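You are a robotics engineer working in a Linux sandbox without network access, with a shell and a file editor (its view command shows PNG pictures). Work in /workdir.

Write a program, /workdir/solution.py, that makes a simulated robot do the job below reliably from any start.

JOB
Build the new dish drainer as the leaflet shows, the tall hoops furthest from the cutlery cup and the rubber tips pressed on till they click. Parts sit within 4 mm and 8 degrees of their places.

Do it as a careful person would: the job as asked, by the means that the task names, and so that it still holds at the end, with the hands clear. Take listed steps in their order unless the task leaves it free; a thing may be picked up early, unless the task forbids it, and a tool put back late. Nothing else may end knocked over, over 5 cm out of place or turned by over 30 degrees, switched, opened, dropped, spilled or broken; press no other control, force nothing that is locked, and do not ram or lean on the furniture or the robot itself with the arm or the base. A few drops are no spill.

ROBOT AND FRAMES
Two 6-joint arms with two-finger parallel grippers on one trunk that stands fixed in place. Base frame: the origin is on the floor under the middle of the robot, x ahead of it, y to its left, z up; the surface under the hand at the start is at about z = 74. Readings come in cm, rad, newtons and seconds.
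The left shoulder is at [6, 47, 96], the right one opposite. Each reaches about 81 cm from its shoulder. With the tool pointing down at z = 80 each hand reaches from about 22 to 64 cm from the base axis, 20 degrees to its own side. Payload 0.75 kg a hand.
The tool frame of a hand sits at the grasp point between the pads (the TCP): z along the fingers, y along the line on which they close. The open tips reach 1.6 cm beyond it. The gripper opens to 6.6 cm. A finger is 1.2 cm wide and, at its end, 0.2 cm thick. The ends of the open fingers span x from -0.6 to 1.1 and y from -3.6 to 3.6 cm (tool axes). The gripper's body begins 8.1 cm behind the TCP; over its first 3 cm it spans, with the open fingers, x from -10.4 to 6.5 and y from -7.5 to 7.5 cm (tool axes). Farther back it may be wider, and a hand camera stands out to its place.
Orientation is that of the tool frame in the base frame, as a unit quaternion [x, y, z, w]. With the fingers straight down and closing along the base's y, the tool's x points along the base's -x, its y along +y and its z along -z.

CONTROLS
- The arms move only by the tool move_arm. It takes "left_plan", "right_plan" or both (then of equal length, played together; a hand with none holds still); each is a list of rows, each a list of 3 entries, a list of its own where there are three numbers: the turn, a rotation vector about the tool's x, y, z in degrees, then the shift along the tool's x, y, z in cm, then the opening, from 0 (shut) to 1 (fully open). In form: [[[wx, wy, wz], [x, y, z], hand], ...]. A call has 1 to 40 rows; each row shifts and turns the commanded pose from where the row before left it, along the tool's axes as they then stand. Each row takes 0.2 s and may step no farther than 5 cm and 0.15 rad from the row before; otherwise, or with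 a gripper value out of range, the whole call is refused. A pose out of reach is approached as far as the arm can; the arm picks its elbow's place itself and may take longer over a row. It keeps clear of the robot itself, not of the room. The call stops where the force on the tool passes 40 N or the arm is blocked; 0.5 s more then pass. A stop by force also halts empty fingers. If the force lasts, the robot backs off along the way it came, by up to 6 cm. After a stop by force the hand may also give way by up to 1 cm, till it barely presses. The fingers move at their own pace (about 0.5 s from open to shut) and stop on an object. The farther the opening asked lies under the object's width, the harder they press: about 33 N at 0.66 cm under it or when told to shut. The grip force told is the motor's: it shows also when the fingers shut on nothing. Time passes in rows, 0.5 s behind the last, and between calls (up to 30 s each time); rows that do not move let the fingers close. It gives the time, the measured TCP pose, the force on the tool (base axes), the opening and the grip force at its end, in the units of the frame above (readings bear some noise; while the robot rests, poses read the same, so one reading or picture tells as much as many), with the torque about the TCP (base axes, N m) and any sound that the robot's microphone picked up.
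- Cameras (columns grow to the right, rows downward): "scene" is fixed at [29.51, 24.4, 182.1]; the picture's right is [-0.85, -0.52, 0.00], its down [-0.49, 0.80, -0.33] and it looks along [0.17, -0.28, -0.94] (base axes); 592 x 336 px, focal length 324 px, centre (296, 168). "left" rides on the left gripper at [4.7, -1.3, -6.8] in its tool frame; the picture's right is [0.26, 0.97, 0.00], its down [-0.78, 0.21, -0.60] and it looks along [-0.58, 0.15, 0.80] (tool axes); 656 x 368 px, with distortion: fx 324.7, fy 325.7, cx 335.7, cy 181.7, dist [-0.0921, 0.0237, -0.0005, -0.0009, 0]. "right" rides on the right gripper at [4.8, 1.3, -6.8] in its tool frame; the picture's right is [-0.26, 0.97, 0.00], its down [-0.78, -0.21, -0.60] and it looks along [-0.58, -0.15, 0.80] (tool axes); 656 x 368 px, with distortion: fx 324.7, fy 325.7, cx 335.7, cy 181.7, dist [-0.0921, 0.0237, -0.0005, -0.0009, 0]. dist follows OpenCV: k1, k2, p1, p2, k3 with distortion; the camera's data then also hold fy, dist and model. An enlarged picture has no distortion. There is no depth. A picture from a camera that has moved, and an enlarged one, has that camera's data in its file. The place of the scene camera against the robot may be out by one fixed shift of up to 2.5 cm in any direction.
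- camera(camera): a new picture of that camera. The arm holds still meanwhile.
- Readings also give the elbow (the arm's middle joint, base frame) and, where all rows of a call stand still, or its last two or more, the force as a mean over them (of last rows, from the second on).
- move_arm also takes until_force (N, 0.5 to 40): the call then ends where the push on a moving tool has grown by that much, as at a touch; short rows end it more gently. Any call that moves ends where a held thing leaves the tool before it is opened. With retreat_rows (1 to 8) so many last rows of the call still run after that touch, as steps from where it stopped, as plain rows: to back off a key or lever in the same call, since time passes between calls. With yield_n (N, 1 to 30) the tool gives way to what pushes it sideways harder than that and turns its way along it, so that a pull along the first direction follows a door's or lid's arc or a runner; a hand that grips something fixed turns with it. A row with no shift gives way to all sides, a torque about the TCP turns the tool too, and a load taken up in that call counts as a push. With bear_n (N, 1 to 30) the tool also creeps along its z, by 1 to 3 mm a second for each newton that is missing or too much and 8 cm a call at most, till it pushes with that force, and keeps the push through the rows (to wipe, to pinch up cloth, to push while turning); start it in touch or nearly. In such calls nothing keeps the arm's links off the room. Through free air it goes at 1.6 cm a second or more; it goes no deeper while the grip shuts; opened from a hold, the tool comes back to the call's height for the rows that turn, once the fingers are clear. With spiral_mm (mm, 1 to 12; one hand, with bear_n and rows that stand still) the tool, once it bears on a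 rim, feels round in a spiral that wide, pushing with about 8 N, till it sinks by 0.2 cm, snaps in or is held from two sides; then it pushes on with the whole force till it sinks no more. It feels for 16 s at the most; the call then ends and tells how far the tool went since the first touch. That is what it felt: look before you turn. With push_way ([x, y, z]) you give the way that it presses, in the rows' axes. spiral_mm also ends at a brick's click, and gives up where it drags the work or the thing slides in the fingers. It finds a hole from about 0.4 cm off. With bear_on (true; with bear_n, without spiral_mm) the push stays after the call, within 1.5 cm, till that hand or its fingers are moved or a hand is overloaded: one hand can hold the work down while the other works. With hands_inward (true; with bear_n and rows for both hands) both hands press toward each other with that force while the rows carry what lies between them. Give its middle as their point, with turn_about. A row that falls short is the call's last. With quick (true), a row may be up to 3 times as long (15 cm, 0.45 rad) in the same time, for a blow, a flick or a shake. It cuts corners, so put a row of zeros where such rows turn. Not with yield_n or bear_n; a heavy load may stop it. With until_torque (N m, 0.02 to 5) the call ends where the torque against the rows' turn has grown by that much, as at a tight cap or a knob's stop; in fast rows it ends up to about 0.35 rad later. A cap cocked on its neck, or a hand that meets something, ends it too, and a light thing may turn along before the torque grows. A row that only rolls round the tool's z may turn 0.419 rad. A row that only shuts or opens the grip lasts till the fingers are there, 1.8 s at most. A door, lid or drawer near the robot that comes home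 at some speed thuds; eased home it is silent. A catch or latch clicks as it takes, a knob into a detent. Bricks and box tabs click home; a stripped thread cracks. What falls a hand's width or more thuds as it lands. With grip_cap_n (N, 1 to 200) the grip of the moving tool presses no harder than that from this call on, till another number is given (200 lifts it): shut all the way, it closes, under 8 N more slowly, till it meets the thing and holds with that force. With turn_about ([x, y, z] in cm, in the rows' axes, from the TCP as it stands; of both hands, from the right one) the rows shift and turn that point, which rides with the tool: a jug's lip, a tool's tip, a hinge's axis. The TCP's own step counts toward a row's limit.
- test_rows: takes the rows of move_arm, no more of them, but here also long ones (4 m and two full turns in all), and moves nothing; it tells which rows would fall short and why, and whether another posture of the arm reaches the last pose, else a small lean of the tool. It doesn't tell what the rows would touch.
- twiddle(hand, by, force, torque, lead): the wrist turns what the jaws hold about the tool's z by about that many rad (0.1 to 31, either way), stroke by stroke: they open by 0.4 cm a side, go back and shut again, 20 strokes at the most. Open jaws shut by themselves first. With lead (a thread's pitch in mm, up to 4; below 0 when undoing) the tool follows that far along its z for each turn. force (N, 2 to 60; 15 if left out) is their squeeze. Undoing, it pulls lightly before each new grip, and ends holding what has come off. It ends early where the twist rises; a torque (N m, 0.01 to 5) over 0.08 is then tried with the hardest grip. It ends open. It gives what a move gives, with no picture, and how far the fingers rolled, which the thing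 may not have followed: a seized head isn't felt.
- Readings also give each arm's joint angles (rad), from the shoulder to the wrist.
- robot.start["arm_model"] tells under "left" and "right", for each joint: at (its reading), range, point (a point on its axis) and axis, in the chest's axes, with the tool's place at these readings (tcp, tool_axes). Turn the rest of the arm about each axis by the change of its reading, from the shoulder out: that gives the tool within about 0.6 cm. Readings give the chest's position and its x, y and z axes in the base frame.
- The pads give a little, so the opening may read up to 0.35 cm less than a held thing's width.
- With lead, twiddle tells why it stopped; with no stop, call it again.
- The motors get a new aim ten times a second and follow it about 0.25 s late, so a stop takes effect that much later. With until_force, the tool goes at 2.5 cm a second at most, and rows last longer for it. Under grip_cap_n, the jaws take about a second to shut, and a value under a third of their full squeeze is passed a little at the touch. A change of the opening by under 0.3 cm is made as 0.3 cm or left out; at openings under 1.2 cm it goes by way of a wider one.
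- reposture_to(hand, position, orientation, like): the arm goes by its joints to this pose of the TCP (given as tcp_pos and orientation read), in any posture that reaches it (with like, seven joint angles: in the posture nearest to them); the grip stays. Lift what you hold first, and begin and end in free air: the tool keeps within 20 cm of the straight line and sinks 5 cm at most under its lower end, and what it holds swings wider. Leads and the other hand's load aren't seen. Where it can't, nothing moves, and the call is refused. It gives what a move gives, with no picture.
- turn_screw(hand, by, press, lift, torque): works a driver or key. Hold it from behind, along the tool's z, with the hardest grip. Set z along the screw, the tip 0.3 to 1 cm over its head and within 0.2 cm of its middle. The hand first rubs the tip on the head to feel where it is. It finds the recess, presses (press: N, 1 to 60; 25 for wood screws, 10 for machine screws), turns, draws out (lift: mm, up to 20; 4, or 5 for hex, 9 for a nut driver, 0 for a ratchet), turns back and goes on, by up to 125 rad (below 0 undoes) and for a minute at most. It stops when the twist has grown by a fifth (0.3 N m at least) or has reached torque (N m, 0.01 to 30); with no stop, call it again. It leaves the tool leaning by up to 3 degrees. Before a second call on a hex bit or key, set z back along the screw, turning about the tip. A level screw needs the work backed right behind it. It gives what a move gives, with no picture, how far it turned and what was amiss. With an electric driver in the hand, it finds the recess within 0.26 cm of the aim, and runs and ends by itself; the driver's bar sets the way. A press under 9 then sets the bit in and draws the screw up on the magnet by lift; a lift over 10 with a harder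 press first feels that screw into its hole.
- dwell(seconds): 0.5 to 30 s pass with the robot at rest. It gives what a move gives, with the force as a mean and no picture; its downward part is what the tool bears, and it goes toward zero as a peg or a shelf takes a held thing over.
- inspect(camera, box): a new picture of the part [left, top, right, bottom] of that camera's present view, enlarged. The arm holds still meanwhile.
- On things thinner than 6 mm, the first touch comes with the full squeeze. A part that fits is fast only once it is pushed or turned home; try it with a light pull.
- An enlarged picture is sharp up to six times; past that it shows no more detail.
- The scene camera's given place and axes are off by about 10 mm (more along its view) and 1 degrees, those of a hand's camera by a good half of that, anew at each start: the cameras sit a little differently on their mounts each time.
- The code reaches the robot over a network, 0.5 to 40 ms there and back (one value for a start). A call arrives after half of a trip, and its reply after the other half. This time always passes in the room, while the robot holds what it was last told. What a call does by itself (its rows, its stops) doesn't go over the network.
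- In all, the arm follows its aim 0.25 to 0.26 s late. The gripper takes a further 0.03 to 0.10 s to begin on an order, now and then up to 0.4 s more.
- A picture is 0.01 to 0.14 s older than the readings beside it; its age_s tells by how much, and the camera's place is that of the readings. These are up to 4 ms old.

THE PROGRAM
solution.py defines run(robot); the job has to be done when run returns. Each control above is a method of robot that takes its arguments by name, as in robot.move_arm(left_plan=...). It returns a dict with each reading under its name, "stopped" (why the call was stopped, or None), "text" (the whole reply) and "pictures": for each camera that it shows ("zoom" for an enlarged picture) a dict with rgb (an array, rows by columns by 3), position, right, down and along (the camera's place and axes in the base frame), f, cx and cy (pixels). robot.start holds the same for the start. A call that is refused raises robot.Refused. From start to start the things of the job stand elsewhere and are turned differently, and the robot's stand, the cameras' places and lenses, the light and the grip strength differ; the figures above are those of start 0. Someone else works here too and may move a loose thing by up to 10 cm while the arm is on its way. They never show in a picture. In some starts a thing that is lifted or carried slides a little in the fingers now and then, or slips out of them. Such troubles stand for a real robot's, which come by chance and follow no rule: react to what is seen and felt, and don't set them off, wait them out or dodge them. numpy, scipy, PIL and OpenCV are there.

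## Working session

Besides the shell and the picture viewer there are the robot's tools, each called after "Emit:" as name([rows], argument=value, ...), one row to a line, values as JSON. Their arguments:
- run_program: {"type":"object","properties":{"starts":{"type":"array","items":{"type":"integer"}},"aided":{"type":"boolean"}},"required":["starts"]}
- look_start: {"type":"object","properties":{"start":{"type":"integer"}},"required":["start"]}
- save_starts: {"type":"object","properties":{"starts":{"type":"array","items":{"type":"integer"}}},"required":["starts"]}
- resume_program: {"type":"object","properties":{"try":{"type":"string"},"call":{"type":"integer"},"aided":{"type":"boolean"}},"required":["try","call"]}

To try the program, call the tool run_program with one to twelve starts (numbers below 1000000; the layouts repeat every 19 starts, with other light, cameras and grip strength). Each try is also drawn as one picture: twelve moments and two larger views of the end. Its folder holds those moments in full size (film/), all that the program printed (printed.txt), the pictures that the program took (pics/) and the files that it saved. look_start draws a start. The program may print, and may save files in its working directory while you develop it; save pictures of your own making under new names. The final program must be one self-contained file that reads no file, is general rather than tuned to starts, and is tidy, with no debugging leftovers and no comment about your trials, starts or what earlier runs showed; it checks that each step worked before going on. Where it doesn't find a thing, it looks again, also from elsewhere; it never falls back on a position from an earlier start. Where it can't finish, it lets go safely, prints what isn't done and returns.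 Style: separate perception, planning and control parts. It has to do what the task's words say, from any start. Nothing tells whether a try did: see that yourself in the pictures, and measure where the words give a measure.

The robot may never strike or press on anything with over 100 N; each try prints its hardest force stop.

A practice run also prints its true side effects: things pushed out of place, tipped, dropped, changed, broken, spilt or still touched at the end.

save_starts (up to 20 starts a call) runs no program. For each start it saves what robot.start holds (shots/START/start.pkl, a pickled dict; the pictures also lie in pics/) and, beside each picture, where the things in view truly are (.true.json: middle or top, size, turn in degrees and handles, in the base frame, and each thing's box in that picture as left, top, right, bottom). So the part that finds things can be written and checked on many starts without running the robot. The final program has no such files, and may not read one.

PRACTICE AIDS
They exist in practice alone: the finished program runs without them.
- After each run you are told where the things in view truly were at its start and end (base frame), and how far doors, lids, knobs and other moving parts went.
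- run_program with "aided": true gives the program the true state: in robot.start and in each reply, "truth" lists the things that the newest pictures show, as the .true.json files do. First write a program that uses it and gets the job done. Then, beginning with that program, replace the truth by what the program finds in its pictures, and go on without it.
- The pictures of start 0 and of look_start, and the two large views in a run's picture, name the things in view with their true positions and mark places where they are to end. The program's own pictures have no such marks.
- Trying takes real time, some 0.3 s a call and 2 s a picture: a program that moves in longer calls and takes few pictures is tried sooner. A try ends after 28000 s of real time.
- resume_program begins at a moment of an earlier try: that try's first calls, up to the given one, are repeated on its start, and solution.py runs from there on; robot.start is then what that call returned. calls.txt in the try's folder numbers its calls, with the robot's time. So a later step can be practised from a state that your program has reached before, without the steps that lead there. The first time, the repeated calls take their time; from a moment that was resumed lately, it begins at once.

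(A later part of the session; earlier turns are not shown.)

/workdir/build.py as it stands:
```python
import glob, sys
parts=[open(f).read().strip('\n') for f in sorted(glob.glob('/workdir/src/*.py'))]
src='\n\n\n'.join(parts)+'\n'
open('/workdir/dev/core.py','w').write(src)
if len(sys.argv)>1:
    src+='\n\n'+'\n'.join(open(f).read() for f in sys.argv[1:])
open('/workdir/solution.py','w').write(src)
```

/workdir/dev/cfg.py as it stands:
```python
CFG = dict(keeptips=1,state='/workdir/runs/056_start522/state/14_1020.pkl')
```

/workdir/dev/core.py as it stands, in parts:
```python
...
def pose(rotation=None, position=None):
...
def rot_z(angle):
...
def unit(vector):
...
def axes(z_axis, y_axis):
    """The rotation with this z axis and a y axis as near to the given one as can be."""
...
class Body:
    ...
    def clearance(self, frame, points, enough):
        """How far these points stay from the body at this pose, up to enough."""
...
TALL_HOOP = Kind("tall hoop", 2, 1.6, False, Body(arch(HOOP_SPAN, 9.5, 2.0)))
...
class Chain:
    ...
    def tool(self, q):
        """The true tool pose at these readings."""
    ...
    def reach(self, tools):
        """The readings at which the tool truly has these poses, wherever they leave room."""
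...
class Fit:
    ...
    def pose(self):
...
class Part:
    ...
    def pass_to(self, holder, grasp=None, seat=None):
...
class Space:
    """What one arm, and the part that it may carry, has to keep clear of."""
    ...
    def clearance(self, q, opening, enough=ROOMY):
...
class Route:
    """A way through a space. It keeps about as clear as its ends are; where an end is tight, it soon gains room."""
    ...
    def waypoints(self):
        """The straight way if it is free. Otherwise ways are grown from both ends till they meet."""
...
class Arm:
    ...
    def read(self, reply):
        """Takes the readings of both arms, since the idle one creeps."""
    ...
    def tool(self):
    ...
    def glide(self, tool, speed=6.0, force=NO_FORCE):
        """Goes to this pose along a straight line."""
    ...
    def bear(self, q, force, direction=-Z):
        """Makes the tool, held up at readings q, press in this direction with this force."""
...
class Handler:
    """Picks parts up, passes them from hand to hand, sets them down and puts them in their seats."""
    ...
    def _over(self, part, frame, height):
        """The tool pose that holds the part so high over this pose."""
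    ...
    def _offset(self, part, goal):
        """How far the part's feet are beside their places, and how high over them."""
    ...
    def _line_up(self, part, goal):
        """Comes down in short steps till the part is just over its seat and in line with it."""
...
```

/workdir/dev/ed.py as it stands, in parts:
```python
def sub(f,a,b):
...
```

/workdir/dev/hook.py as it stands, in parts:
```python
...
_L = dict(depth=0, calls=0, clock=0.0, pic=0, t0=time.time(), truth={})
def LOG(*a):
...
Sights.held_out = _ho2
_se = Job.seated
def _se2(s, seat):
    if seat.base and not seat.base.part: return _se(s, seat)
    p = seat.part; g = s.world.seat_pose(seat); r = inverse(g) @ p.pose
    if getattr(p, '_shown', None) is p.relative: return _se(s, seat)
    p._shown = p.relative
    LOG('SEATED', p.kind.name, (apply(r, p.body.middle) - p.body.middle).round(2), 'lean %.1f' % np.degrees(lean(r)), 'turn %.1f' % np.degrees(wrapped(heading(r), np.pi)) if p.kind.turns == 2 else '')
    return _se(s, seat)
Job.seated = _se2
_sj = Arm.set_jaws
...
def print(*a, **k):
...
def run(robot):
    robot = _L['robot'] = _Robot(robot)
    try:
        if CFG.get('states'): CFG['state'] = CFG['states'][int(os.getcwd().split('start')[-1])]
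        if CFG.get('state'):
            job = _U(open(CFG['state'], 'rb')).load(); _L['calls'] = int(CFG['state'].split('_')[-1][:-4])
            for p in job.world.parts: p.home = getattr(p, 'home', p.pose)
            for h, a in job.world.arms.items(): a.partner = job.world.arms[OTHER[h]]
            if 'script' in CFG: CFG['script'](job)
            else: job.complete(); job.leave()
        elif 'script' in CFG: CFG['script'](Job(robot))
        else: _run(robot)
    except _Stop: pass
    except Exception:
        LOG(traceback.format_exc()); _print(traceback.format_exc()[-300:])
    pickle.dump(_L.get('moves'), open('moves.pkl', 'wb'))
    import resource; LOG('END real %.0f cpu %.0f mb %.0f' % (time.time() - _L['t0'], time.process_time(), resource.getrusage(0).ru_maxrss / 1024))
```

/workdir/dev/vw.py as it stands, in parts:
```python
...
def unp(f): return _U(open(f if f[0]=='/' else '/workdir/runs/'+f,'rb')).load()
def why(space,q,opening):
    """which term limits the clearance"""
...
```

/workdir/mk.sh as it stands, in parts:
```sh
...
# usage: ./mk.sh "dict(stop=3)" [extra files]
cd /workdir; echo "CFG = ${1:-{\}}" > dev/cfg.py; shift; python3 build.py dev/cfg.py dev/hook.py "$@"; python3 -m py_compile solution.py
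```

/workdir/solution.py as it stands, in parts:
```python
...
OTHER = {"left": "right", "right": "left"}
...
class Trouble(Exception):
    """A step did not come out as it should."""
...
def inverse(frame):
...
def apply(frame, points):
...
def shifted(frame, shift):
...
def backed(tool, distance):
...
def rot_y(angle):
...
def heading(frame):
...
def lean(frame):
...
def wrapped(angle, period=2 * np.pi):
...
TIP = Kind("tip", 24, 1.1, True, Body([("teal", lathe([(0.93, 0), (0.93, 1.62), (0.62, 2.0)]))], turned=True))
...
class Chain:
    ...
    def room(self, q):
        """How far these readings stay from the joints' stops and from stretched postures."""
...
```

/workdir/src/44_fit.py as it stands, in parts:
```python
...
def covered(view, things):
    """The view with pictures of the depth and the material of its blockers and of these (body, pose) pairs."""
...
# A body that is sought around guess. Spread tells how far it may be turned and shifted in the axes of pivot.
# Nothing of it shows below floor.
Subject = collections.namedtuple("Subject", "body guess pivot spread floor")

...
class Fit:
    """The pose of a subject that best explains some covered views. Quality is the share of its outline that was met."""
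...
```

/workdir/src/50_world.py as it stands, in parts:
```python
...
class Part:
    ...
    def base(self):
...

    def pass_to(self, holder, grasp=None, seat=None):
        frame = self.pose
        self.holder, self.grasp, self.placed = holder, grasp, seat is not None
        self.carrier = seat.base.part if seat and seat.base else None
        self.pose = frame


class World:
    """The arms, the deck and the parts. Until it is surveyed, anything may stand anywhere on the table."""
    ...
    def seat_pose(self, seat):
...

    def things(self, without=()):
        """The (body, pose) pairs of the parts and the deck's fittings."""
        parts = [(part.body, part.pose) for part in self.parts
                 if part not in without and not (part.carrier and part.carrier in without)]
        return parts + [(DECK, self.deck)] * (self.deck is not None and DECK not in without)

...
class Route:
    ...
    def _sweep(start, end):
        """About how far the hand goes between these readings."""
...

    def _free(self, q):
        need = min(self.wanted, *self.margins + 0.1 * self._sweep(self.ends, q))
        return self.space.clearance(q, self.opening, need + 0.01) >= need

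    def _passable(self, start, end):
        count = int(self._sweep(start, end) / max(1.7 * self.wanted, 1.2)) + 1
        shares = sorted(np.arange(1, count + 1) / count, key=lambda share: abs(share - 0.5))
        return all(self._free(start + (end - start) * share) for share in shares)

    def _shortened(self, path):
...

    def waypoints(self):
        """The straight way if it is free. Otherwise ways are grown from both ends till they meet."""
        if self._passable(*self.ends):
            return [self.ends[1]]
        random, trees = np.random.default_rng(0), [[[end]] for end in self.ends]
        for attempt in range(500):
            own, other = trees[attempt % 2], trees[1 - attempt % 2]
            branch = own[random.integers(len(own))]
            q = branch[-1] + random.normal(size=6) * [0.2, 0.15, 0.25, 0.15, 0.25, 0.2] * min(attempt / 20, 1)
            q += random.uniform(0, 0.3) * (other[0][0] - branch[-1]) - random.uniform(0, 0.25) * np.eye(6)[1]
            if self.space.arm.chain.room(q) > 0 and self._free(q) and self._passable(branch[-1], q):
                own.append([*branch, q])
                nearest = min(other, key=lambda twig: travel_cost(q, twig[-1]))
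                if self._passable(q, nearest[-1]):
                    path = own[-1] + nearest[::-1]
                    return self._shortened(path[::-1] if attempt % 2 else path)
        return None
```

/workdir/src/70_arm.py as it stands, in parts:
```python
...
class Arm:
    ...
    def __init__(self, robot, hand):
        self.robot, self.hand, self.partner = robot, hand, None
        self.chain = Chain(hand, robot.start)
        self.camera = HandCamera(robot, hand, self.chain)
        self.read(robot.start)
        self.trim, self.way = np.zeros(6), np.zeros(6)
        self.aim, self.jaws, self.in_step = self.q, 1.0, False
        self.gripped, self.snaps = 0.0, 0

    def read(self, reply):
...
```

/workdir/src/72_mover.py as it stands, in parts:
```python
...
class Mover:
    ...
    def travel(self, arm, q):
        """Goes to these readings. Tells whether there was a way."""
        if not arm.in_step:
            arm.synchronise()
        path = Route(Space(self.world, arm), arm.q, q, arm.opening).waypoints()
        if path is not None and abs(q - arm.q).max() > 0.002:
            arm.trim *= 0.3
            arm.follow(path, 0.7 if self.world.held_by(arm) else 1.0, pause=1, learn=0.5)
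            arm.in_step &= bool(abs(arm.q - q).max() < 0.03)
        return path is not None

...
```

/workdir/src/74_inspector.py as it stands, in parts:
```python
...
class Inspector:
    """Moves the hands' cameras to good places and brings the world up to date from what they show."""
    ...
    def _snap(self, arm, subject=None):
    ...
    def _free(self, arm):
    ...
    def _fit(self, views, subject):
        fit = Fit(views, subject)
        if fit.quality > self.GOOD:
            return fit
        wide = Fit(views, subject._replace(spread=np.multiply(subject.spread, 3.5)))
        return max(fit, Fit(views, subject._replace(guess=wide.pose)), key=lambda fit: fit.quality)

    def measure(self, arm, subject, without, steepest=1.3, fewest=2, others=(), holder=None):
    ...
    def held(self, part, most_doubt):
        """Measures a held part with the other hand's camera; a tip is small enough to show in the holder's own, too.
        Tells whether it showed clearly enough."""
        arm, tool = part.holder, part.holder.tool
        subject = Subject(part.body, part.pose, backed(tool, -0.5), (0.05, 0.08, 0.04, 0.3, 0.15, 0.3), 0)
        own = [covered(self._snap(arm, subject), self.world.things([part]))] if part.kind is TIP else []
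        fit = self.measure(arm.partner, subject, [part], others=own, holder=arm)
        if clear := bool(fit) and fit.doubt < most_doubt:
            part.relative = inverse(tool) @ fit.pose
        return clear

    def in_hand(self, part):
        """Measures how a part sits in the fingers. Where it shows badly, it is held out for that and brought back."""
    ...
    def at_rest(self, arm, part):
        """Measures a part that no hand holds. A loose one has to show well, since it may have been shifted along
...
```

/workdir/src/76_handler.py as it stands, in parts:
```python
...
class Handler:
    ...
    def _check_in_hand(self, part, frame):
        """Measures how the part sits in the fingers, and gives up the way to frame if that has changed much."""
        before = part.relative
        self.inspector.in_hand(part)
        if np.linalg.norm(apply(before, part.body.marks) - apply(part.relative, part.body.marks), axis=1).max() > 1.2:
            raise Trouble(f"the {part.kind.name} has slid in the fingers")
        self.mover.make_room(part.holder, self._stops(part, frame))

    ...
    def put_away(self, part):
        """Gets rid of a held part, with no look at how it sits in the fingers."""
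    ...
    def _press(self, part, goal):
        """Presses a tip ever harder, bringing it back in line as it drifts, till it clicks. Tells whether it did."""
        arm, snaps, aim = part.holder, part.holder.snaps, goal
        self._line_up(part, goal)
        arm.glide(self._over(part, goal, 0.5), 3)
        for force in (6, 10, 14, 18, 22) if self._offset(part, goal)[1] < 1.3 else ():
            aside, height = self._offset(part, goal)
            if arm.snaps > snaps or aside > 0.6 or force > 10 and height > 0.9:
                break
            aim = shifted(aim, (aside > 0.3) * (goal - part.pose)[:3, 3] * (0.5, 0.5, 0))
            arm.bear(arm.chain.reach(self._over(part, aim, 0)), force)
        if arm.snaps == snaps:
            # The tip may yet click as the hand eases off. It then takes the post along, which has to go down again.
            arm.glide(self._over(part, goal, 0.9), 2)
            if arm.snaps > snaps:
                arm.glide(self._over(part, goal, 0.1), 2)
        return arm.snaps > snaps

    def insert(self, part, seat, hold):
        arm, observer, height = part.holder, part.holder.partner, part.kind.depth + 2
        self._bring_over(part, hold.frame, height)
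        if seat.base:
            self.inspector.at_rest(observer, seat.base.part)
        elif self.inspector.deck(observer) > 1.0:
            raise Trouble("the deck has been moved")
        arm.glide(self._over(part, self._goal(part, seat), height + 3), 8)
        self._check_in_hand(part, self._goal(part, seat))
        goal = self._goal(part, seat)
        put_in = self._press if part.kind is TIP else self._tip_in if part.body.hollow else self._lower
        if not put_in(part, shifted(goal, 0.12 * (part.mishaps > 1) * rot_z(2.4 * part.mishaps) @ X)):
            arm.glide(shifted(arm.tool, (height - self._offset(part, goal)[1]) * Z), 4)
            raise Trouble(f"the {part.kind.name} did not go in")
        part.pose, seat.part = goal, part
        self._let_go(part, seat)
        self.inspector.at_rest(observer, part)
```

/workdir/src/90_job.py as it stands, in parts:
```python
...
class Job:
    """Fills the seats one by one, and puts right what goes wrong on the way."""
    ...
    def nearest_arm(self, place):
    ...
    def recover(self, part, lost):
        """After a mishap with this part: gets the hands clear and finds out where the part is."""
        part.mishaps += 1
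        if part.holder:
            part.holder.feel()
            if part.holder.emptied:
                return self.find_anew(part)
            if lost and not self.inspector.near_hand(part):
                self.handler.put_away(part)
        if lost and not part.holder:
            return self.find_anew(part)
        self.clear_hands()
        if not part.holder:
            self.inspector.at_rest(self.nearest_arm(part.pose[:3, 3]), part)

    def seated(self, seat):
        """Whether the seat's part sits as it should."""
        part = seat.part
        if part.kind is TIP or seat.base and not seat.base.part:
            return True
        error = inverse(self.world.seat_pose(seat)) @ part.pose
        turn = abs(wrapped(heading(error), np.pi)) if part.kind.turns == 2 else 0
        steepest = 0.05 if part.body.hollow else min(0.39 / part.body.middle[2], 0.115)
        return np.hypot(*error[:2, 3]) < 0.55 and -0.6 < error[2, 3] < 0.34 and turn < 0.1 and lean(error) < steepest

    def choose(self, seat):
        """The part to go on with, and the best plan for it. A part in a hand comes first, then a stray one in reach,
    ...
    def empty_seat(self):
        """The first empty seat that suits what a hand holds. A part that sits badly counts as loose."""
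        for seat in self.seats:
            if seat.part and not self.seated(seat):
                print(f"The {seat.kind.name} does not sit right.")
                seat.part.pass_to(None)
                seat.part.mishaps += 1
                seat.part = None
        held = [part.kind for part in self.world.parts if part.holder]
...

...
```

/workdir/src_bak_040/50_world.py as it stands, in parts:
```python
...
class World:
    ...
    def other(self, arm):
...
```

```bash
cd /workdir; grep -n "TIP" -B1 -A6 src/54_grasps.py | sed -n 1,50p; sed -n 1,42p src/54_grasps.py; python3 - <<'E'
import re,glob,numpy as np
R=[]
for f in sorted(sum([glob.glob('/workdir/runs/%s*/log.txt'%r) for r in '042 044 050 051 056'.split()],[])):
    L=open(f).read().split('\n')
    for i,l in enumerate(L):
        if 'in_hand tip[' in l and '= measure' in L[i-1]:
            v=[float(x) for x in re.findall(r'-?\d+\.?\d*',L[i-1].split('step')[1])][:6]; R.append(v)
            if abs(v[5])>.13 or abs(v[3])>.2: print(f.split('/')[3],v)
R=np.array(R); print(len(R),R.mean(0).round(2),R.std(0).round(2))
E
grep -E "measure|in_hand|gripped" runs/056_start522/log.txt | grep -B1 in_hand | grep step | sed 's/.*step//' | tr '\n' ';' | cut -c1-1200
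```

```text
58-        sites = [([0, 0, z], X, Z, 1.36, range(-45, 91, 15), (0,), 0.0, (0.4, 1.15)) for z in (10.2, 8.5, 6.3, 3.8)]
59:    elif kind is TIP:
60-        sites = [([0, 0, 1.15], X, Z, 1.86, range(-60, 91, 10), (0,), 0.0, (0.9, 1.15))]
61-    elif kind is LEDGE:
62-        sites = [([0, 0, top], Z, X, 0.33, range(-45, 46, 15), (0,), 0.0, (0.85,))]
63-    elif kind is DIVIDER:
64-        sites = [([x, 0, top - 0.9], Z, X, 0.36, range(-75, 76, 15)) for x in (0, 0.8)]
65-        sites += [([1.5, 0, z], X, Z, 0.36, range(-45, 46, 15), (0,), 0.2) for z in (2.0, 5.5)]
--
87-        sites = [([0, 0, z], X, Z, 1.36, range(-60, 61, 15), (0,), 0.2, (1.35,)) for z in (10.2, 8.5, 6.3, 3.8, 1.2)]
88:    elif kind is TIP:
89-        sites = [([0, 0, 1.0], X, Z, 1.86, range(-90, 91, 10), (0,), 0.2, (1.15, 1.35))]
90-    elif kind is DIVIDER:
91-        sites = [([0, 0, z], Y, Z, 4.8, range(-30, 31, 15), (0,), 0.7, (1.55,)) for z in (1.2, 7.0)]
92-    else:
93-        length, width = 2 * kind.body.high[:2]
94-        sites = [([x, 0, 0.8], -Z, X, width, range(-45, 46, 15), (0,), 0.5, (0.6,)) for x in (0, length / 3)]
# ======================================================================================
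# Planning: grasps
# ======================================================================================
STAND_OFF = 4.5


class Grasp:
    """A tool pose in a part's frame. Risk rates how surely it holds, skew how badly it suits putting the part in."""

    def __init__(self, kind, frame, width, risk=0.0, skew=0.0):
        self.kind, self.frame, self.width, self.risk, self.skew = kind, frame, width, risk, skew
        self.opening = min(width + 1.25, FULL_OPENING)

    def moved(self, frame):
        """The same grasp, taken as sound, at another pose in the part's frame."""
        grasp = Grasp(self.kind, frame, self.width, self.risk, self.skew)
        grasp.fits = True
        return grasp

    def hand(self, hand, back=0.0):
        frame = backed(self.frame, back)
        return [(palm_body(hand), frame), (finger_body(self.opening), frame)]

    def fits(self):
        """Whether the open hand gets there without touching the part."""
        return all(body.clearance(frame, self.kind.body.cloud, 1.0) > 0.25
                   for hand, back in [("left", 0), ("right", 0), ("left", STAND_OFF / 2)]
                   for body, frame in self.hand(hand, back))


def pinches(kind, point, outward, along, width, pitches, leans=(0,), risk=0.0, depths=(0.4, 1.0)):
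    """Grasps of this point that come from outward, leaned about along and pitched toward it by these degrees."""
    for leaned, pitch, flip, depth in itertools.product(np.radians(leans), np.radians(pitches), (1, -1), depths):
        closing = cross(along, outward)
        turn = rotation(along * leaned) @ rotation(-closing * pitch) @ axes(-outward, flip * closing)
        slant = np.arccos(np.clip(-turn[2, 2], -1, 1))
        yield Grasp(kind, pose(turn, point) @ pose(None, [-0.15, 0, -depth]), width, risk + 0.5 * (depth - 0.4),
                    0.6 * slant ** 2 + 3 * turn[2, 1] ** 2 + 0.12 * np.hypot(*point[:2]))


@functools.cache
042_start107 [-1.4, 0.1, 0.4, 0.25, 0.15, 0.08]
042_start110 [-0.0, 1.1, -0.1, 0.19, 0.05, -0.15]
042_start110 [0.4, -1.4, -0.1, -0.04, -0.17, -0.17]
042_start110 [0.7, -0.4, -0.4, 0.05, 0.05, -0.2]
042_start111 [0.7, 1.1, 0.1, 0.19, -0.06, -0.15]
042_start118 [-0.5, 1.0, 0.4, -0.1, -0.08, -0.2]
042_start118 [0.5, -0.7, 0.3, 0.01, -0.03, -0.15]
042_start121 [-0.9, -1.5, -0.3, 0.07, -0.03, -0.18]
044_start140 [-0.6, 0.5, -0.0, 0.07, 0.03, -0.22]
044_start142 [-0.1, 2.1, -0.0, -0.32, 0.03, 0.04]
044_start142 [0.3, 1.0, -0.1, -0.22, -0.06, 0.12]
044_start143 [-0.0, 2.2, -0.0, 0.1, 0.04, 0.15]
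044_start144 [0.8, -1.0, -0.0, 0.1, -0.05, 0.17]
044_start145 [-0.6, -1.6, 0.4, -0.08, -0.07, -0.14]
044_start145 [-0.7, 0.7, 0.1, 0.06, -0.04, -0.19]
044_start148 [-0.4, 0.4, 0.4, -0.1, 0.0, -0.15]
050_start154 [-0.3, -0.2, 0.1, -0.02, 0.1, -0.25]
050_start156 [-0.9, 0.4, -0.2, 0.13, 0.08, -0.17]
050_start158 [0.7, -1.4, -0.1, 0.05, -0.03, 0.14]
051_start166 [-0.1, 1.0, 0.1, -0.17, 0.11, -0.27]
051_start166 [-1.3, 3.5, -0.3, 0.26, 0.08, 0.0]
051_start168 [-0.4, 0.9, 0.2, 0.05, 0.05, -0.15]
051_start168 [0.4, 1.5, 0.3, 0.18, 0.02, -0.14]
051_start191 [0.3, 0.2, -0.2, -0.08, -0.05, -0.15]
056_start169 [1.3, -1.7, 0.2, -0.22, 0.02, 0.15]
056_start173 [-0.4, 0.3, -0.0, -0.08, 0.03, -0.27]
056_start186 [-0.5, -0.5, 0.2, 0.0, 0.09, -0.2]
056_start186 [0.2, -0.2, -0.2, -0.0, 0.12, -0.2]
056_start186 [0.4, 1.6, -0.2, 0.02, -0.09, 0.2]
056_start522 [0.7, 1.7, -0.3, 0.0, -0.04, 0.2]
147 [-0.04  0.38  0.04 -0.01 -0.   -0.04] [0.77 1.34 0.28 0.09 0.08 0.09]
 [0.1 0.8 0.2] [ 0.06  0.02 -0.07] 003_measure; [ 0.5 -0.6 -0.7] [-0.04 -0.08 -0.03] 007_measure; [-0.2  0.6  1. ] [ 0.   -0.11 -0.02] 009_measure; [-0.4  0.3 -0.6] [-0.11 -0.01 -0.13] 015_measure; [ 0.9  1.2 -0.2] [ 0.01  0.04 -0.23] 020_measure; [0.2 0.  0.4] [-0.19 -0.07  0.07] 024_measure; [ 3.  -2.5  0.7] [ 0.04 -0.02 -0.13] 026_measure; [3.5 0.3 0.8] [ 0.04 -0.05 -0.05] 028_measure; [-0.5 -0.4  0.9] [ 0.02 -0.17  0.12] 032_measure; [-0.7 -1.2 -0.3] [ 0.09 -0.12 -0.25] 034_measure; [0.  0.1 0. ] [-0.01  0.    0.01] 038_measure; [-1.7 -0.4 -0.6] [-0.1  -0.04  0.02] 040_measure; [-1.1 -0.3  4.6] [-0.31 -0.08  0.09] 044_measure; [-0.7  0.2  0.2] [-0.05 -0.11  0.14] 046_measure; [ 0.5 -0.1 -1.1] [ 0.07 -0.07 -0.29] 050_measure; [-0.3  0.  -0.5] [-0.02 -0.02  0.02] 052_measure; [-0.7 -0.7  4.7] [-0.3  -0.08 -0.06] 056_measure; [-0.8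 -0.2  0. ] [ 0.   -0.03  0.04] 058_measure; [ 0.2 -0.2 -0.5] [-0.12 -0.01 -0.1 ] 063_measure; [ 0.5  0.1 -0.2] [-0.08 -0.07 -0.08] 068_measure; [-0.2  0.2 -0.4] [-0.1   0.09 -0.07] 073_measure; [ 0.2 -0.2  0. ] [-0.04 -0.11  0.03] 078_measure; [ 0.7  1.7 -0.3] [ 0.   -0.04  0.2 ] 082_measure; [-0.  -1.2  0. ] [-0.  0. -0.] 084_measure;
```

```bash
cd /workdir/dev; cat > noway.py <<'E'
from vw import *
import time
job=unp('056_start171/state/02_215.pkl'); w=job.world; L,R=w.arms['left'],w.arms['right']
M=unp('056_start171/moves.pkl')
part=min([p for p in w.parts if p.kind is TALL_HOOP],key=lambda p:np.linalg.norm(p.pose[:2,3]-[37.9,25.3]))
# find the move after which the left hand holds the hoop over the seat and the right one stood still for the failures
ks=[k for k,m in enumerate(M) if m[0]=='left' and np.linalg.norm(L.chain.tool(m[6])[:3,3]-[43.7,2.7,92.3])<1.6]
k=ks[1] if len(ks)>1 else ks[0]; print(ks)
for k in ks[:4]:
    L.q=M[k][6]; R.q=[m for m in M[:k] if m[0]=='right'][-1][6]; L.opening=.3; R.opening=6.59
    part.holder=None; part.pose=pose(rot_z(np.radians(-176)),[43.77,2.69,82.76]); part.pass_to(L)
    sp=Space(w,R); print(k,R.q,R.tool[:3,3],'%.2f'%sp.clearance(R.q,6.59),why(sp,R.q,6.59))
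    for x,y,z in [(30,40,34),(24,46,38),(38,34,38)]:
        q=R.chain.reach(pose(axes(-Z,Y),[x,-y,w.table+z])); r=Route(sp,R.q,q,6.59); t=time.time(); p=r.waypoints()
        print('  ',r.margins,r.wanted,p and len(p),'%.1fs'%(time.time()-t),end=' | ')
        r.wanted=max(r.wanted/2,.5); t=time.time(); p=r.waypoints(); print(p and len(p),'%.1fs'%(time.time()-t))
E
python3 noway.py
```

```text
[140, 146]
140 [ 0.86  0.24  1.97 -0.72  0.39 -2.57] [ 41.36 -13.04  90.68] 2.40 {'self': 1.7, 'link3_thing23/26': 2.91, 'link0_thing25/26': 4.72}
   [1.99 1.99] 1.99 1 0.0s | 1 0.0s
   [1.99 1.99] 1.99 1 0.0s | 1 0.0s
   [1.99 1.99] 1.99 1 0.0s | 1 0.0s
146 [0.47 0.62 1.11 0.46 1.38 1.13] [ 49.45 -14.8   94.32] 2.40 {'self': 2.21, 'link3_thing23/26': 5.22, 'link3_thing15/26': 6.57}
   [1.99 1.99] 1.99 1 0.0s | 1 0.0s
   [1.99 1.99] 1.99 1 0.0s | 1 0.0s
   [1.99 1.99] 1.99 1 0.0s | 1 0.0s
```

```bash
cd /workdir/dev; sed -i 's/^for k in ks\[:4\]:/for k in [143,144,145]:\n    print(k,M[k][0],M[k][1],M[k][6])\nfor k in ks[1:]:/; s/L.q=M\[k\]\[6\]; R.q=\[m for m in M\[:k\] if m\[0\]==.right.\]\[-1\]\[6\]/L.q=M[k][3]; R.q=[m for m in M[:k] if m[0]=="right"][-2][6]/' noway.py; python3 noway.py
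```

```text
[140, 146]
143 right 3 [ 0.39 -0.02  1.4  -0.02  1.79  0.44]
144 left 1 [ 0.95  0.76  0.97 -0.25  1.24  1.04]
145 right 1 [0.47 0.62 1.11 0.46 1.38 1.13]
146 [ 0.39 -0.02  1.4  -0.02  1.79  0.44] [ 38.18 -33.9  111.79] 2.40 {'self': 2.21, 'link0_thing25/26': 5.12, 'link0_thing0/26': 7.8}
   [1.99 1.99] 1.99 1 0.0s | 1 0.0s
   [1.99 1.99] 1.99 1 0.0s | 1 0.0s
   [1.99 1.99] 1.99 1 0.0s | 1 0.0s
```

```bash
cd /workdir/dev; sed -i 's/^for k in ks\[1:\]:/for k in ks[:1]:/; s/L.q=M\[k\]\[3\]; R.q=.*\[-2\]\[6\]; L.op/L.q=M[140][6]; R.q=M[142][6]; L.op/' noway.py; python3 noway.py
```

```text
[140, 146]
143 right 3 [ 0.39 -0.02  1.4  -0.02  1.79  0.44]
144 left 1 [ 0.95  0.76  0.97 -0.25  1.24  1.04]
145 right 1 [0.47 0.62 1.11 0.46 1.38 1.13]
140 [ 1.4   0.95  0.91 -1.16  1.48  2.8 ] [33.31  5.55 91.35] 2.40 {'self': 2.56, 'solid1_2': 2.6, 'link4_thing22/26': 2.74}
   [1.99 1.99] 1.9899999999999995 None 1.4s | 2 2.3s
   [1.99 1.99] 1.9899999999999995 None 1.6s | None 3.8s
   [1.99 1.99] 1.9899999999999995 None 1.3s | 3 1.5s
```

```bash
cd /workdir; python3 - <<'E'
import sys; sys.path.insert(0,'dev')
from ed import sub
sub('src/50_world.py','''    def _free(self, q):
        need = min(self.wanted, *self.margins + 0.1 * self._sweep(self.ends, q))
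        return self.space.clearance(q, self.opening, need + 0.01) >= need

    def _passable(self, start, end):
        count = int(self._sweep(start, end) / max(1.7 * self.wanted, 1.2)) + 1
        shares = sorted(np.arange(1, count + 1) / count, key=lambda share: abs(share - 0.5))
        return all(self._free(start + (end - start) * share) for share in shares)
''','''    def _free(self, q, wanted):
        need = min(wanted, *self.margins + 0.1 * self._sweep(self.ends, q))
        return self.space.clearance(q, self.opening, need + 0.01) >= need

    def _passable(self, start, end, travelled=False):
        wanted = max(self.wanted * (0.6 if travelled else 1), 0.5)
        count = int(self._sweep(start, end) / max(1.7 * wanted, 1.2)) + 1
        shares = sorted(np.arange(1, count + 1) / count, key=lambda share: abs(share - 0.5))
        return all(self._free(start + (end - start) * share, wanted) for share in shares)
''')
sub('src/50_world.py','''    def waypoints(self):
        """The straight way if it is free. Otherwise ways are grown from both ends till they meet."""
        if self._passable(*self.ends):
            return [self.ends[1]]
        random, trees = np.random.default_rng(0), [[[end]] for end in self.ends]
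        for attempt in range(500):
''','''    def waypoints(self, trail):
        """The straight way if it is free. Otherwise ways are grown from both ends till they meet; the first of them
        leads back along the trail by which the arm came."""
        if self._passable(*self.ends):
            return [self.ends[1]]
        random, trees = np.random.default_rng(0), [[[end]] for end in self.ends]
        for q in itertools.takewhile(lambda q: self._passable(trees[0][-1][-1], q, True), reversed(trail)):
            trees[0].append([*trees[0][-1], q])
        for attempt in range(500):
''')
sub('src/50_world.py','''room(q) > 0 and self._free(q) and''','''room(q) > 0 and self._free(q, self.wanted) and''')
sub('src/72_mover.py','''arm.opening).waypoints()
        if path is not None and abs(q - arm.q).max() > 0.002:
''','''arm.opening).waypoints(arm.trail)
        if path is not None and abs(q - arm.q).max() > 0.002:
            arm.trail.extend([arm.q, *path[:-1]])
''')
sub('src/70_arm.py','''        self.gripped, self.snaps = 0.0, 0
''','''        self.gripped, self.snaps, self.trail = 0.0, 0, collections.deque(maxlen=8)
''')
# seated moves to the world
sub('src/90_job.py','''    def seated(self, seat):
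        """Whether the seat's part sits as it should."""
        part = seat.part
        if part.kind is TIP or seat.base and not seat.base.part:
            return True
        error = inverse(self.world.seat_pose(seat)) @ part.pose
        turn = abs(wrapped(heading(error), np.pi)) if part.kind.turns == 2 else 0
        steepest = 0.05 if part.body.hollow else min(0.39 / part.body.middle[2], 0.115)
        return np.hypot(*error[:2, 3]) < 0.55 and -0.6 < error[2, 3] < 0.34 and turn < 0.1 and lean(error) < steepest

''','')
sub('src/90_job.py','not self.seated(seat)','not self.world.seated(seat)')
sub('src/50_world.py','''    def things(self, without=()):''','''    def seated(self, seat):
        """Whether the seat's part sits as it should."""
        part = seat.part
        if part.kind is TIP or seat.base and not seat.base.part:
            return True
        error = inverse(self.seat_pose(seat)) @ part.pose
        turn = abs(wrapped(heading(error), np.pi)) if part.kind.turns == 2 else 0
        steepest = 0.05 if part.body.hollow else min(0.39 / part.body.middle[2], 0.115)
        return np.hypot(*error[:2, 3]) < 0.55 and -0.6 < error[2, 3] < 0.34 and turn < 0.1 and lean(error) < steepest

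    def things(self, without=()):''')
sub('src/50_world.py','''    def pass_to(self, holder''','''    def shift_from(self, relative):
        """How far the part has got from this earlier pose against its base."""
        return np.linalg.norm(apply(relative, self.body.marks) - apply(self.relative, self.body.marks), axis=1).max()

    def pass_to(self, holder''')
sub('src/76_handler.py','''        if np.linalg.norm(apply(before, part.body.marks) - apply(part.relative, part.body.marks), axis=1).max() > 1.2:''','''        if part.shift_from(before) > (0.7 if part.kind is TIP else 1.2):''')
sub('src/76_handler.py','''        """Presses a tip ever harder, bringing it back in line as it drifts, till it clicks. Tells whether it did."""
        arm, snaps, aim = part.holder, part.holder.snaps, goal
''','''        """Presses a tip ever harder, bringing it back in line as it drifts, till it clicks. Tells whether it did.
        If the hand gets right down with no click, the tip is giving way in the fingers."""
        arm, snaps, aim, lowest = part.holder, part.holder.snaps, goal, 0.17 - 0.1 * min(part.mishaps, 4)
''')
sub('src/76_handler.py','aside > 0.6 or force > 10 and height > 0.9:','aside > 0.6 or height < lowest or force > 10 and height > 0.9:')
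sub('src/76_handler.py','''            self.inspector.at_rest(observer, seat.base.part)
''','''            self.inspector.at_rest(observer, seat.base.part)
            if not self.world.seated(seat.base):
                raise Trouble(f"the {seat.base.kind.name} has shifted")
''')
sub('src/90_job.py','''            self.inspector.at_rest(self.nearest_arm(part.pose[:3, 3]), part)

    def choose''','''            self.inspector.at_rest(self.nearest_arm(part.pose[:3, 3]), part)
        elif part.kind is TIP:
            # A tip that has turned in the fingers would not stand the press.
            self.inspector.in_hand(part)
            if part.shift_from(inverse(part.grasp.frame)) > 0.45:
                self.handler.put_away(part)

    def choose''')
sub('src/44_fit.py','''# Nothing of it shows below floor.
Subject = collections.namedtuple("Subject", "body guess pivot spread floor")''','''# Nothing of it shows below floor. Tilts are turns about the pivot's y by which it may also have got from guess.
Subject = collections.namedtuple("Subject", "body guess pivot spread floor tilts", defaults=[()])''')
sub('src/74_inspector.py','''        fit = Fit(views, subject)
        if fit.quality > self.GOOD:
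            return fit
        wide = Fit(views, subject._replace(spread=np.multiply(subject.spread, 3.5)))
        return max(fit, Fit(views, subject._replace(guess=wide.pose)), key=lambda fit: fit.quality)
''','''        """The fit round the subject's guess, sought more widely if it is poor. A tilted one has to be much better."""
        fit = Fit(views, subject)
        if fit.quality <= self.GOOD:
            wide = Fit(views, subject._replace(spread=np.multiply(subject.spread, 3.5)))
            fit = max(fit, Fit(views, subject._replace(guess=wide.pose)), key=lambda fit: fit.quality)
        turns = [subject.pivot @ pose(rot_y(tilt)) @ inverse(subject.pivot) for tilt in subject.tilts]
        tilted = [Fit(views, subject._replace(guess=turn @ subject.guess)) for turn in turns]
        return max([fit, *tilted], key=lambda other: other.quality + 0.1 * (other is fit))
''')
sub('src/74_inspector.py','''        """Measures a held part with the other hand's camera; a tip is small enough to show in the holder's own, too.
        Tells whether it showed clearly enough."""
        arm, tool = part.holder, part.holder.tool
        subject = Subject(part.body, part.pose, backed(tool, -0.5), (0.05, 0.08, 0.04, 0.3, 0.15, 0.3), 0)
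        own = [covered(self._snap(arm, subject), self.world.things([part]))] if part.kind is TIP else []
''','''        """Measures a held part with the other hand's camera. Tells whether it showed clearly enough.
        A tip is small enough to show in the holder's camera, too, and to turn far with little change of its outline."""
        arm, tool, own = part.holder, part.holder.tool, []
        subject = Subject(part.body, part.pose, backed(tool, -0.5), (0.05, 0.08, 0.04, 0.3, 0.15, 0.3), 0)
        if part.kind is TIP:
            own = [covered(self._snap(arm, subject), self.world.things([part]))]
            subject = subject._replace(tilts=np.outer([-1, 1], np.arange(0.2, 1.3, 0.2)).ravel())
''')
s=open('dev/hook.py').read()
s=s.replace("_se = Job.seated","_se = World.seated").replace("Job.seated = _se2","World.seated = _se2").replace("g = s.world.seat_pose(seat); r = inverse(g)","g = s.seat_pose(seat); r = inverse(g)")
s=s.replace("a.partner = job.world.arms[OTHER[h]]","a.partner = job.world.arms[OTHER[h]]; a.trail = getattr(a, 'trail', collections.deque(maxlen=8))")
open('dev/hook.py','w').write(s)
E
python3 build.py; awk 'length>120' solution.py; grep -n "def turns\|turns(" src/*.py | head -3; cd dev; cat >> noway.py <<'E'
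    sp=Space(w,R); trail=[M[141][3],M[141][6]]; print([ (m[0],m[1]) for m in M[138:143]])
    for x,y,z in [(30,40,34),(24,46,38),(38,34,38)]:
        q=R.chain.reach(pose(axes(-Z,Y),[x,-y,w.table+z])); t=time.time(); p=Route(sp,R.q,q,6.59).waypoints(trail); print('trail',p and len(p),time.time()-t)
E
sed -i 's/r.waypoints()/r.waypoints([])/g' noway.py; python3 noway.py | tail -4
cat > tilt3.py <<'E'
"""recovery of made-up tilts on saved in-hand views of tips"""
from vw import *
import time
ins=Inspector(None,None); T=np.outer([-1,1],np.arange(.2,1.3,.2)).ravel()
for f in sys.argv[1:]:
    views,s=unp(f); s=Subject(*s[:5]); ref=Fit(views,s); out=[]; t0=time.time()
    for t in (0,-.15,.15,-.3,.3,-.5,.5,-.8,.8,-1.1,1.1):
        pv=shifted(s.pivot,.4*s.pivot[:3,2]); g=pv@pose(rot_y(t))@inverse(pv)@s.guess
        fit=ins._fit(views,s._replace(guess=g,tilts=T)); e=inverse(ref.pose)@fit.pose
        out.append('%2.0f/%.2f'%(np.degrees(lean(e)),np.hypot(*e[:2,3])))
    print(f.split('/')[-2][9:],'q%.2f v%d'%(ref.quality,len(views)),*out,'%.1fs'%((time.time()-t0)/11),flush=True)
E
python3 tilt3.py 058_start522/fit_003.pkl
```

```text
src/54_grasps.py:99:def turns(kind):
src/54_grasps.py:124:        self.space, self.choices, self.frames, self.holds = space, choices, frame @ turns(kind), {}
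src/56_plan.py:84:        first_extras, alike = self._ratings(firsts.choices, 0.1), turns(self.kind)[::max(1, self.kind.turns // 12)]
[('left', 3), ('right', 1), ('left', 3), ('right', 2), ('right', 4)]
trail None 1.4382340908050537
trail None 1.8437316417694092
trail None 1.3937568664550781
522 q1.06 v3  0/0.00  4/0.05  3/0.04  1/0.02  2/0.03  1/0.03  2/0.03  0/0.00  0/0.00  3/0.03  2/0.03 0.2s
```

```bash
cd /workdir/dev; cat >> noway.py <<'E'
    for start in (M[142][3],):
        R.q=start; way=Route(sp,start,M[142][4],6.59).waypoints([]); print('in',way and len(way))
        if not way:
            r=Route(sp,start,M[142][4],6.59); r.wanted=1.7; way=r.waypoints([]); print('in',way and len(way))
        R.q=M[142][6]; q=R.chain.reach(pose(axes(-Z,Y),[30,-40,w.table+34]))
        p=Route(sp,R.q,q,6.59).waypoints([M[141][3],start,*way[:-1]]); print('out',p and len(p))
E
python3 noway.py | tail -3
cat > s_badpress.py <<'E'
# first press of a tip is mis-aimed and goes on regardless, to try the recovery
_pr0 = Handler._press
def _bad(s, part, goal):
    if _L.get('bad'): return _pr0(s, part, goal)
    _L['bad'] = 1; n = int(os.getcwd().split('start')[-1]); arm = part.holder
    way = unit(arm.tool[:3, 0] * (1, 1, 0)) * (1, -1)[n % 2]
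    goal = shifted(goal, CFG['off'] * way); s._line_up(part, goal); arm.glide(s._over(part, goal, 0.5), 3)
    for force in (6, 10, 14, 18):
        if s._offset(part, goal)[1] < 0.17: break
        arm.bear(arm.chain.reach(s._over(part, goal, 0)), force)
    arm.glide(s._over(part, goal, 0.9), 2); LOG('PRINT BAD PRESS done', arm.snaps)
    return False
Handler._press = _bad
E
cd ..; for n in 169 170 171 173 174 175; do ls runs/056_start$n/state | grep ^13_; done
```

```text
trail None 1.3308916091918945
in 4
out 3
13_844.pkl
13_732.pkl
13_849.pkl
13_754.pkl
13_745.pkl
13_754.pkl
```

```bash
cd /workdir && ls && cat mk.sh && cat dev/s_badpress.py && ls runs | tail -20 && wc -l src/*.py && df -h . | tail -1
```

```text
__pycache__
build.py
dev
lg.py
ln.sh
mk.sh
mont.py
pics
runs
sh.py
shots
solution.py
src
src_bak_040
src_bak_043
src_bak_049
src_bak_051
start0
tile.py
view
#!/bin/bash
# usage: ./mk.sh "dict(stop=3)" [extra files]
cd /workdir; echo "CFG = ${1:-{\}}" > dev/cfg.py; shift; python3 build.py dev/cfg.py dev/hook.py "$@"; python3 -m py_compile solution.py
# first press of a tip is mis-aimed and goes on regardless, to try the recovery
_pr0 = Handler._press
def _bad(s, part, goal):
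    if _L.get('bad'): return _pr0(s, part, goal)
    _L['bad'] = 1; n = int(os.getcwd().split('start')[-1]); arm = part.holder
    way = unit(arm.tool[:3, 0] * (1, 1, 0)) * (1, -1)[n % 2]
    goal = shifted(goal, CFG['off'] * way); s._line_up(part, goal); arm.glide(s._over(part, goal, 0.5), 3)
    for force in (6, 10, 14, 18):
        if s._offset(part, goal)[1] < 0.17: break
        arm.bear(arm.chain.reach(s._over(part, goal, 0)), force)
    arm.glide(s._over(part, goal, 0.9), 2); LOG('PRINT BAD PRESS done', arm.snaps)
    return False
Handler._press = _bad
050_start162
050_start172
051_start163
051_start164
051_start165
051_start166
051_start168
051_start177
051_start186
051_start191
056_start169
056_start170
056_start171
056_start173
056_start174
056_start175
056_start186
056_start522
057_start522
058_start522
    38 src/00_head.py
   102 src/10_geometry.py
    81 src/15_body.py
    78 src/20_kit.py
    43 src/25_robot_shape.py
    92 src/30_kinematics.py
   127 src/40_view.py
   206 src/42_calib.py
   177 src/44_fit.py
   135 src/46_search.py
   192 src/50_world.py
    68 src/52_sights.py
   162 src/54_grasps.py
   180 src/56_plan.py
   155 src/70_arm.py
    67 src/72_mover.py
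   228 src/74_inspector.py
   244 src/76_handler.py
   225 src/90_job.py
  2600 total
/dev/vda        252G   26G   56G  32% /
```

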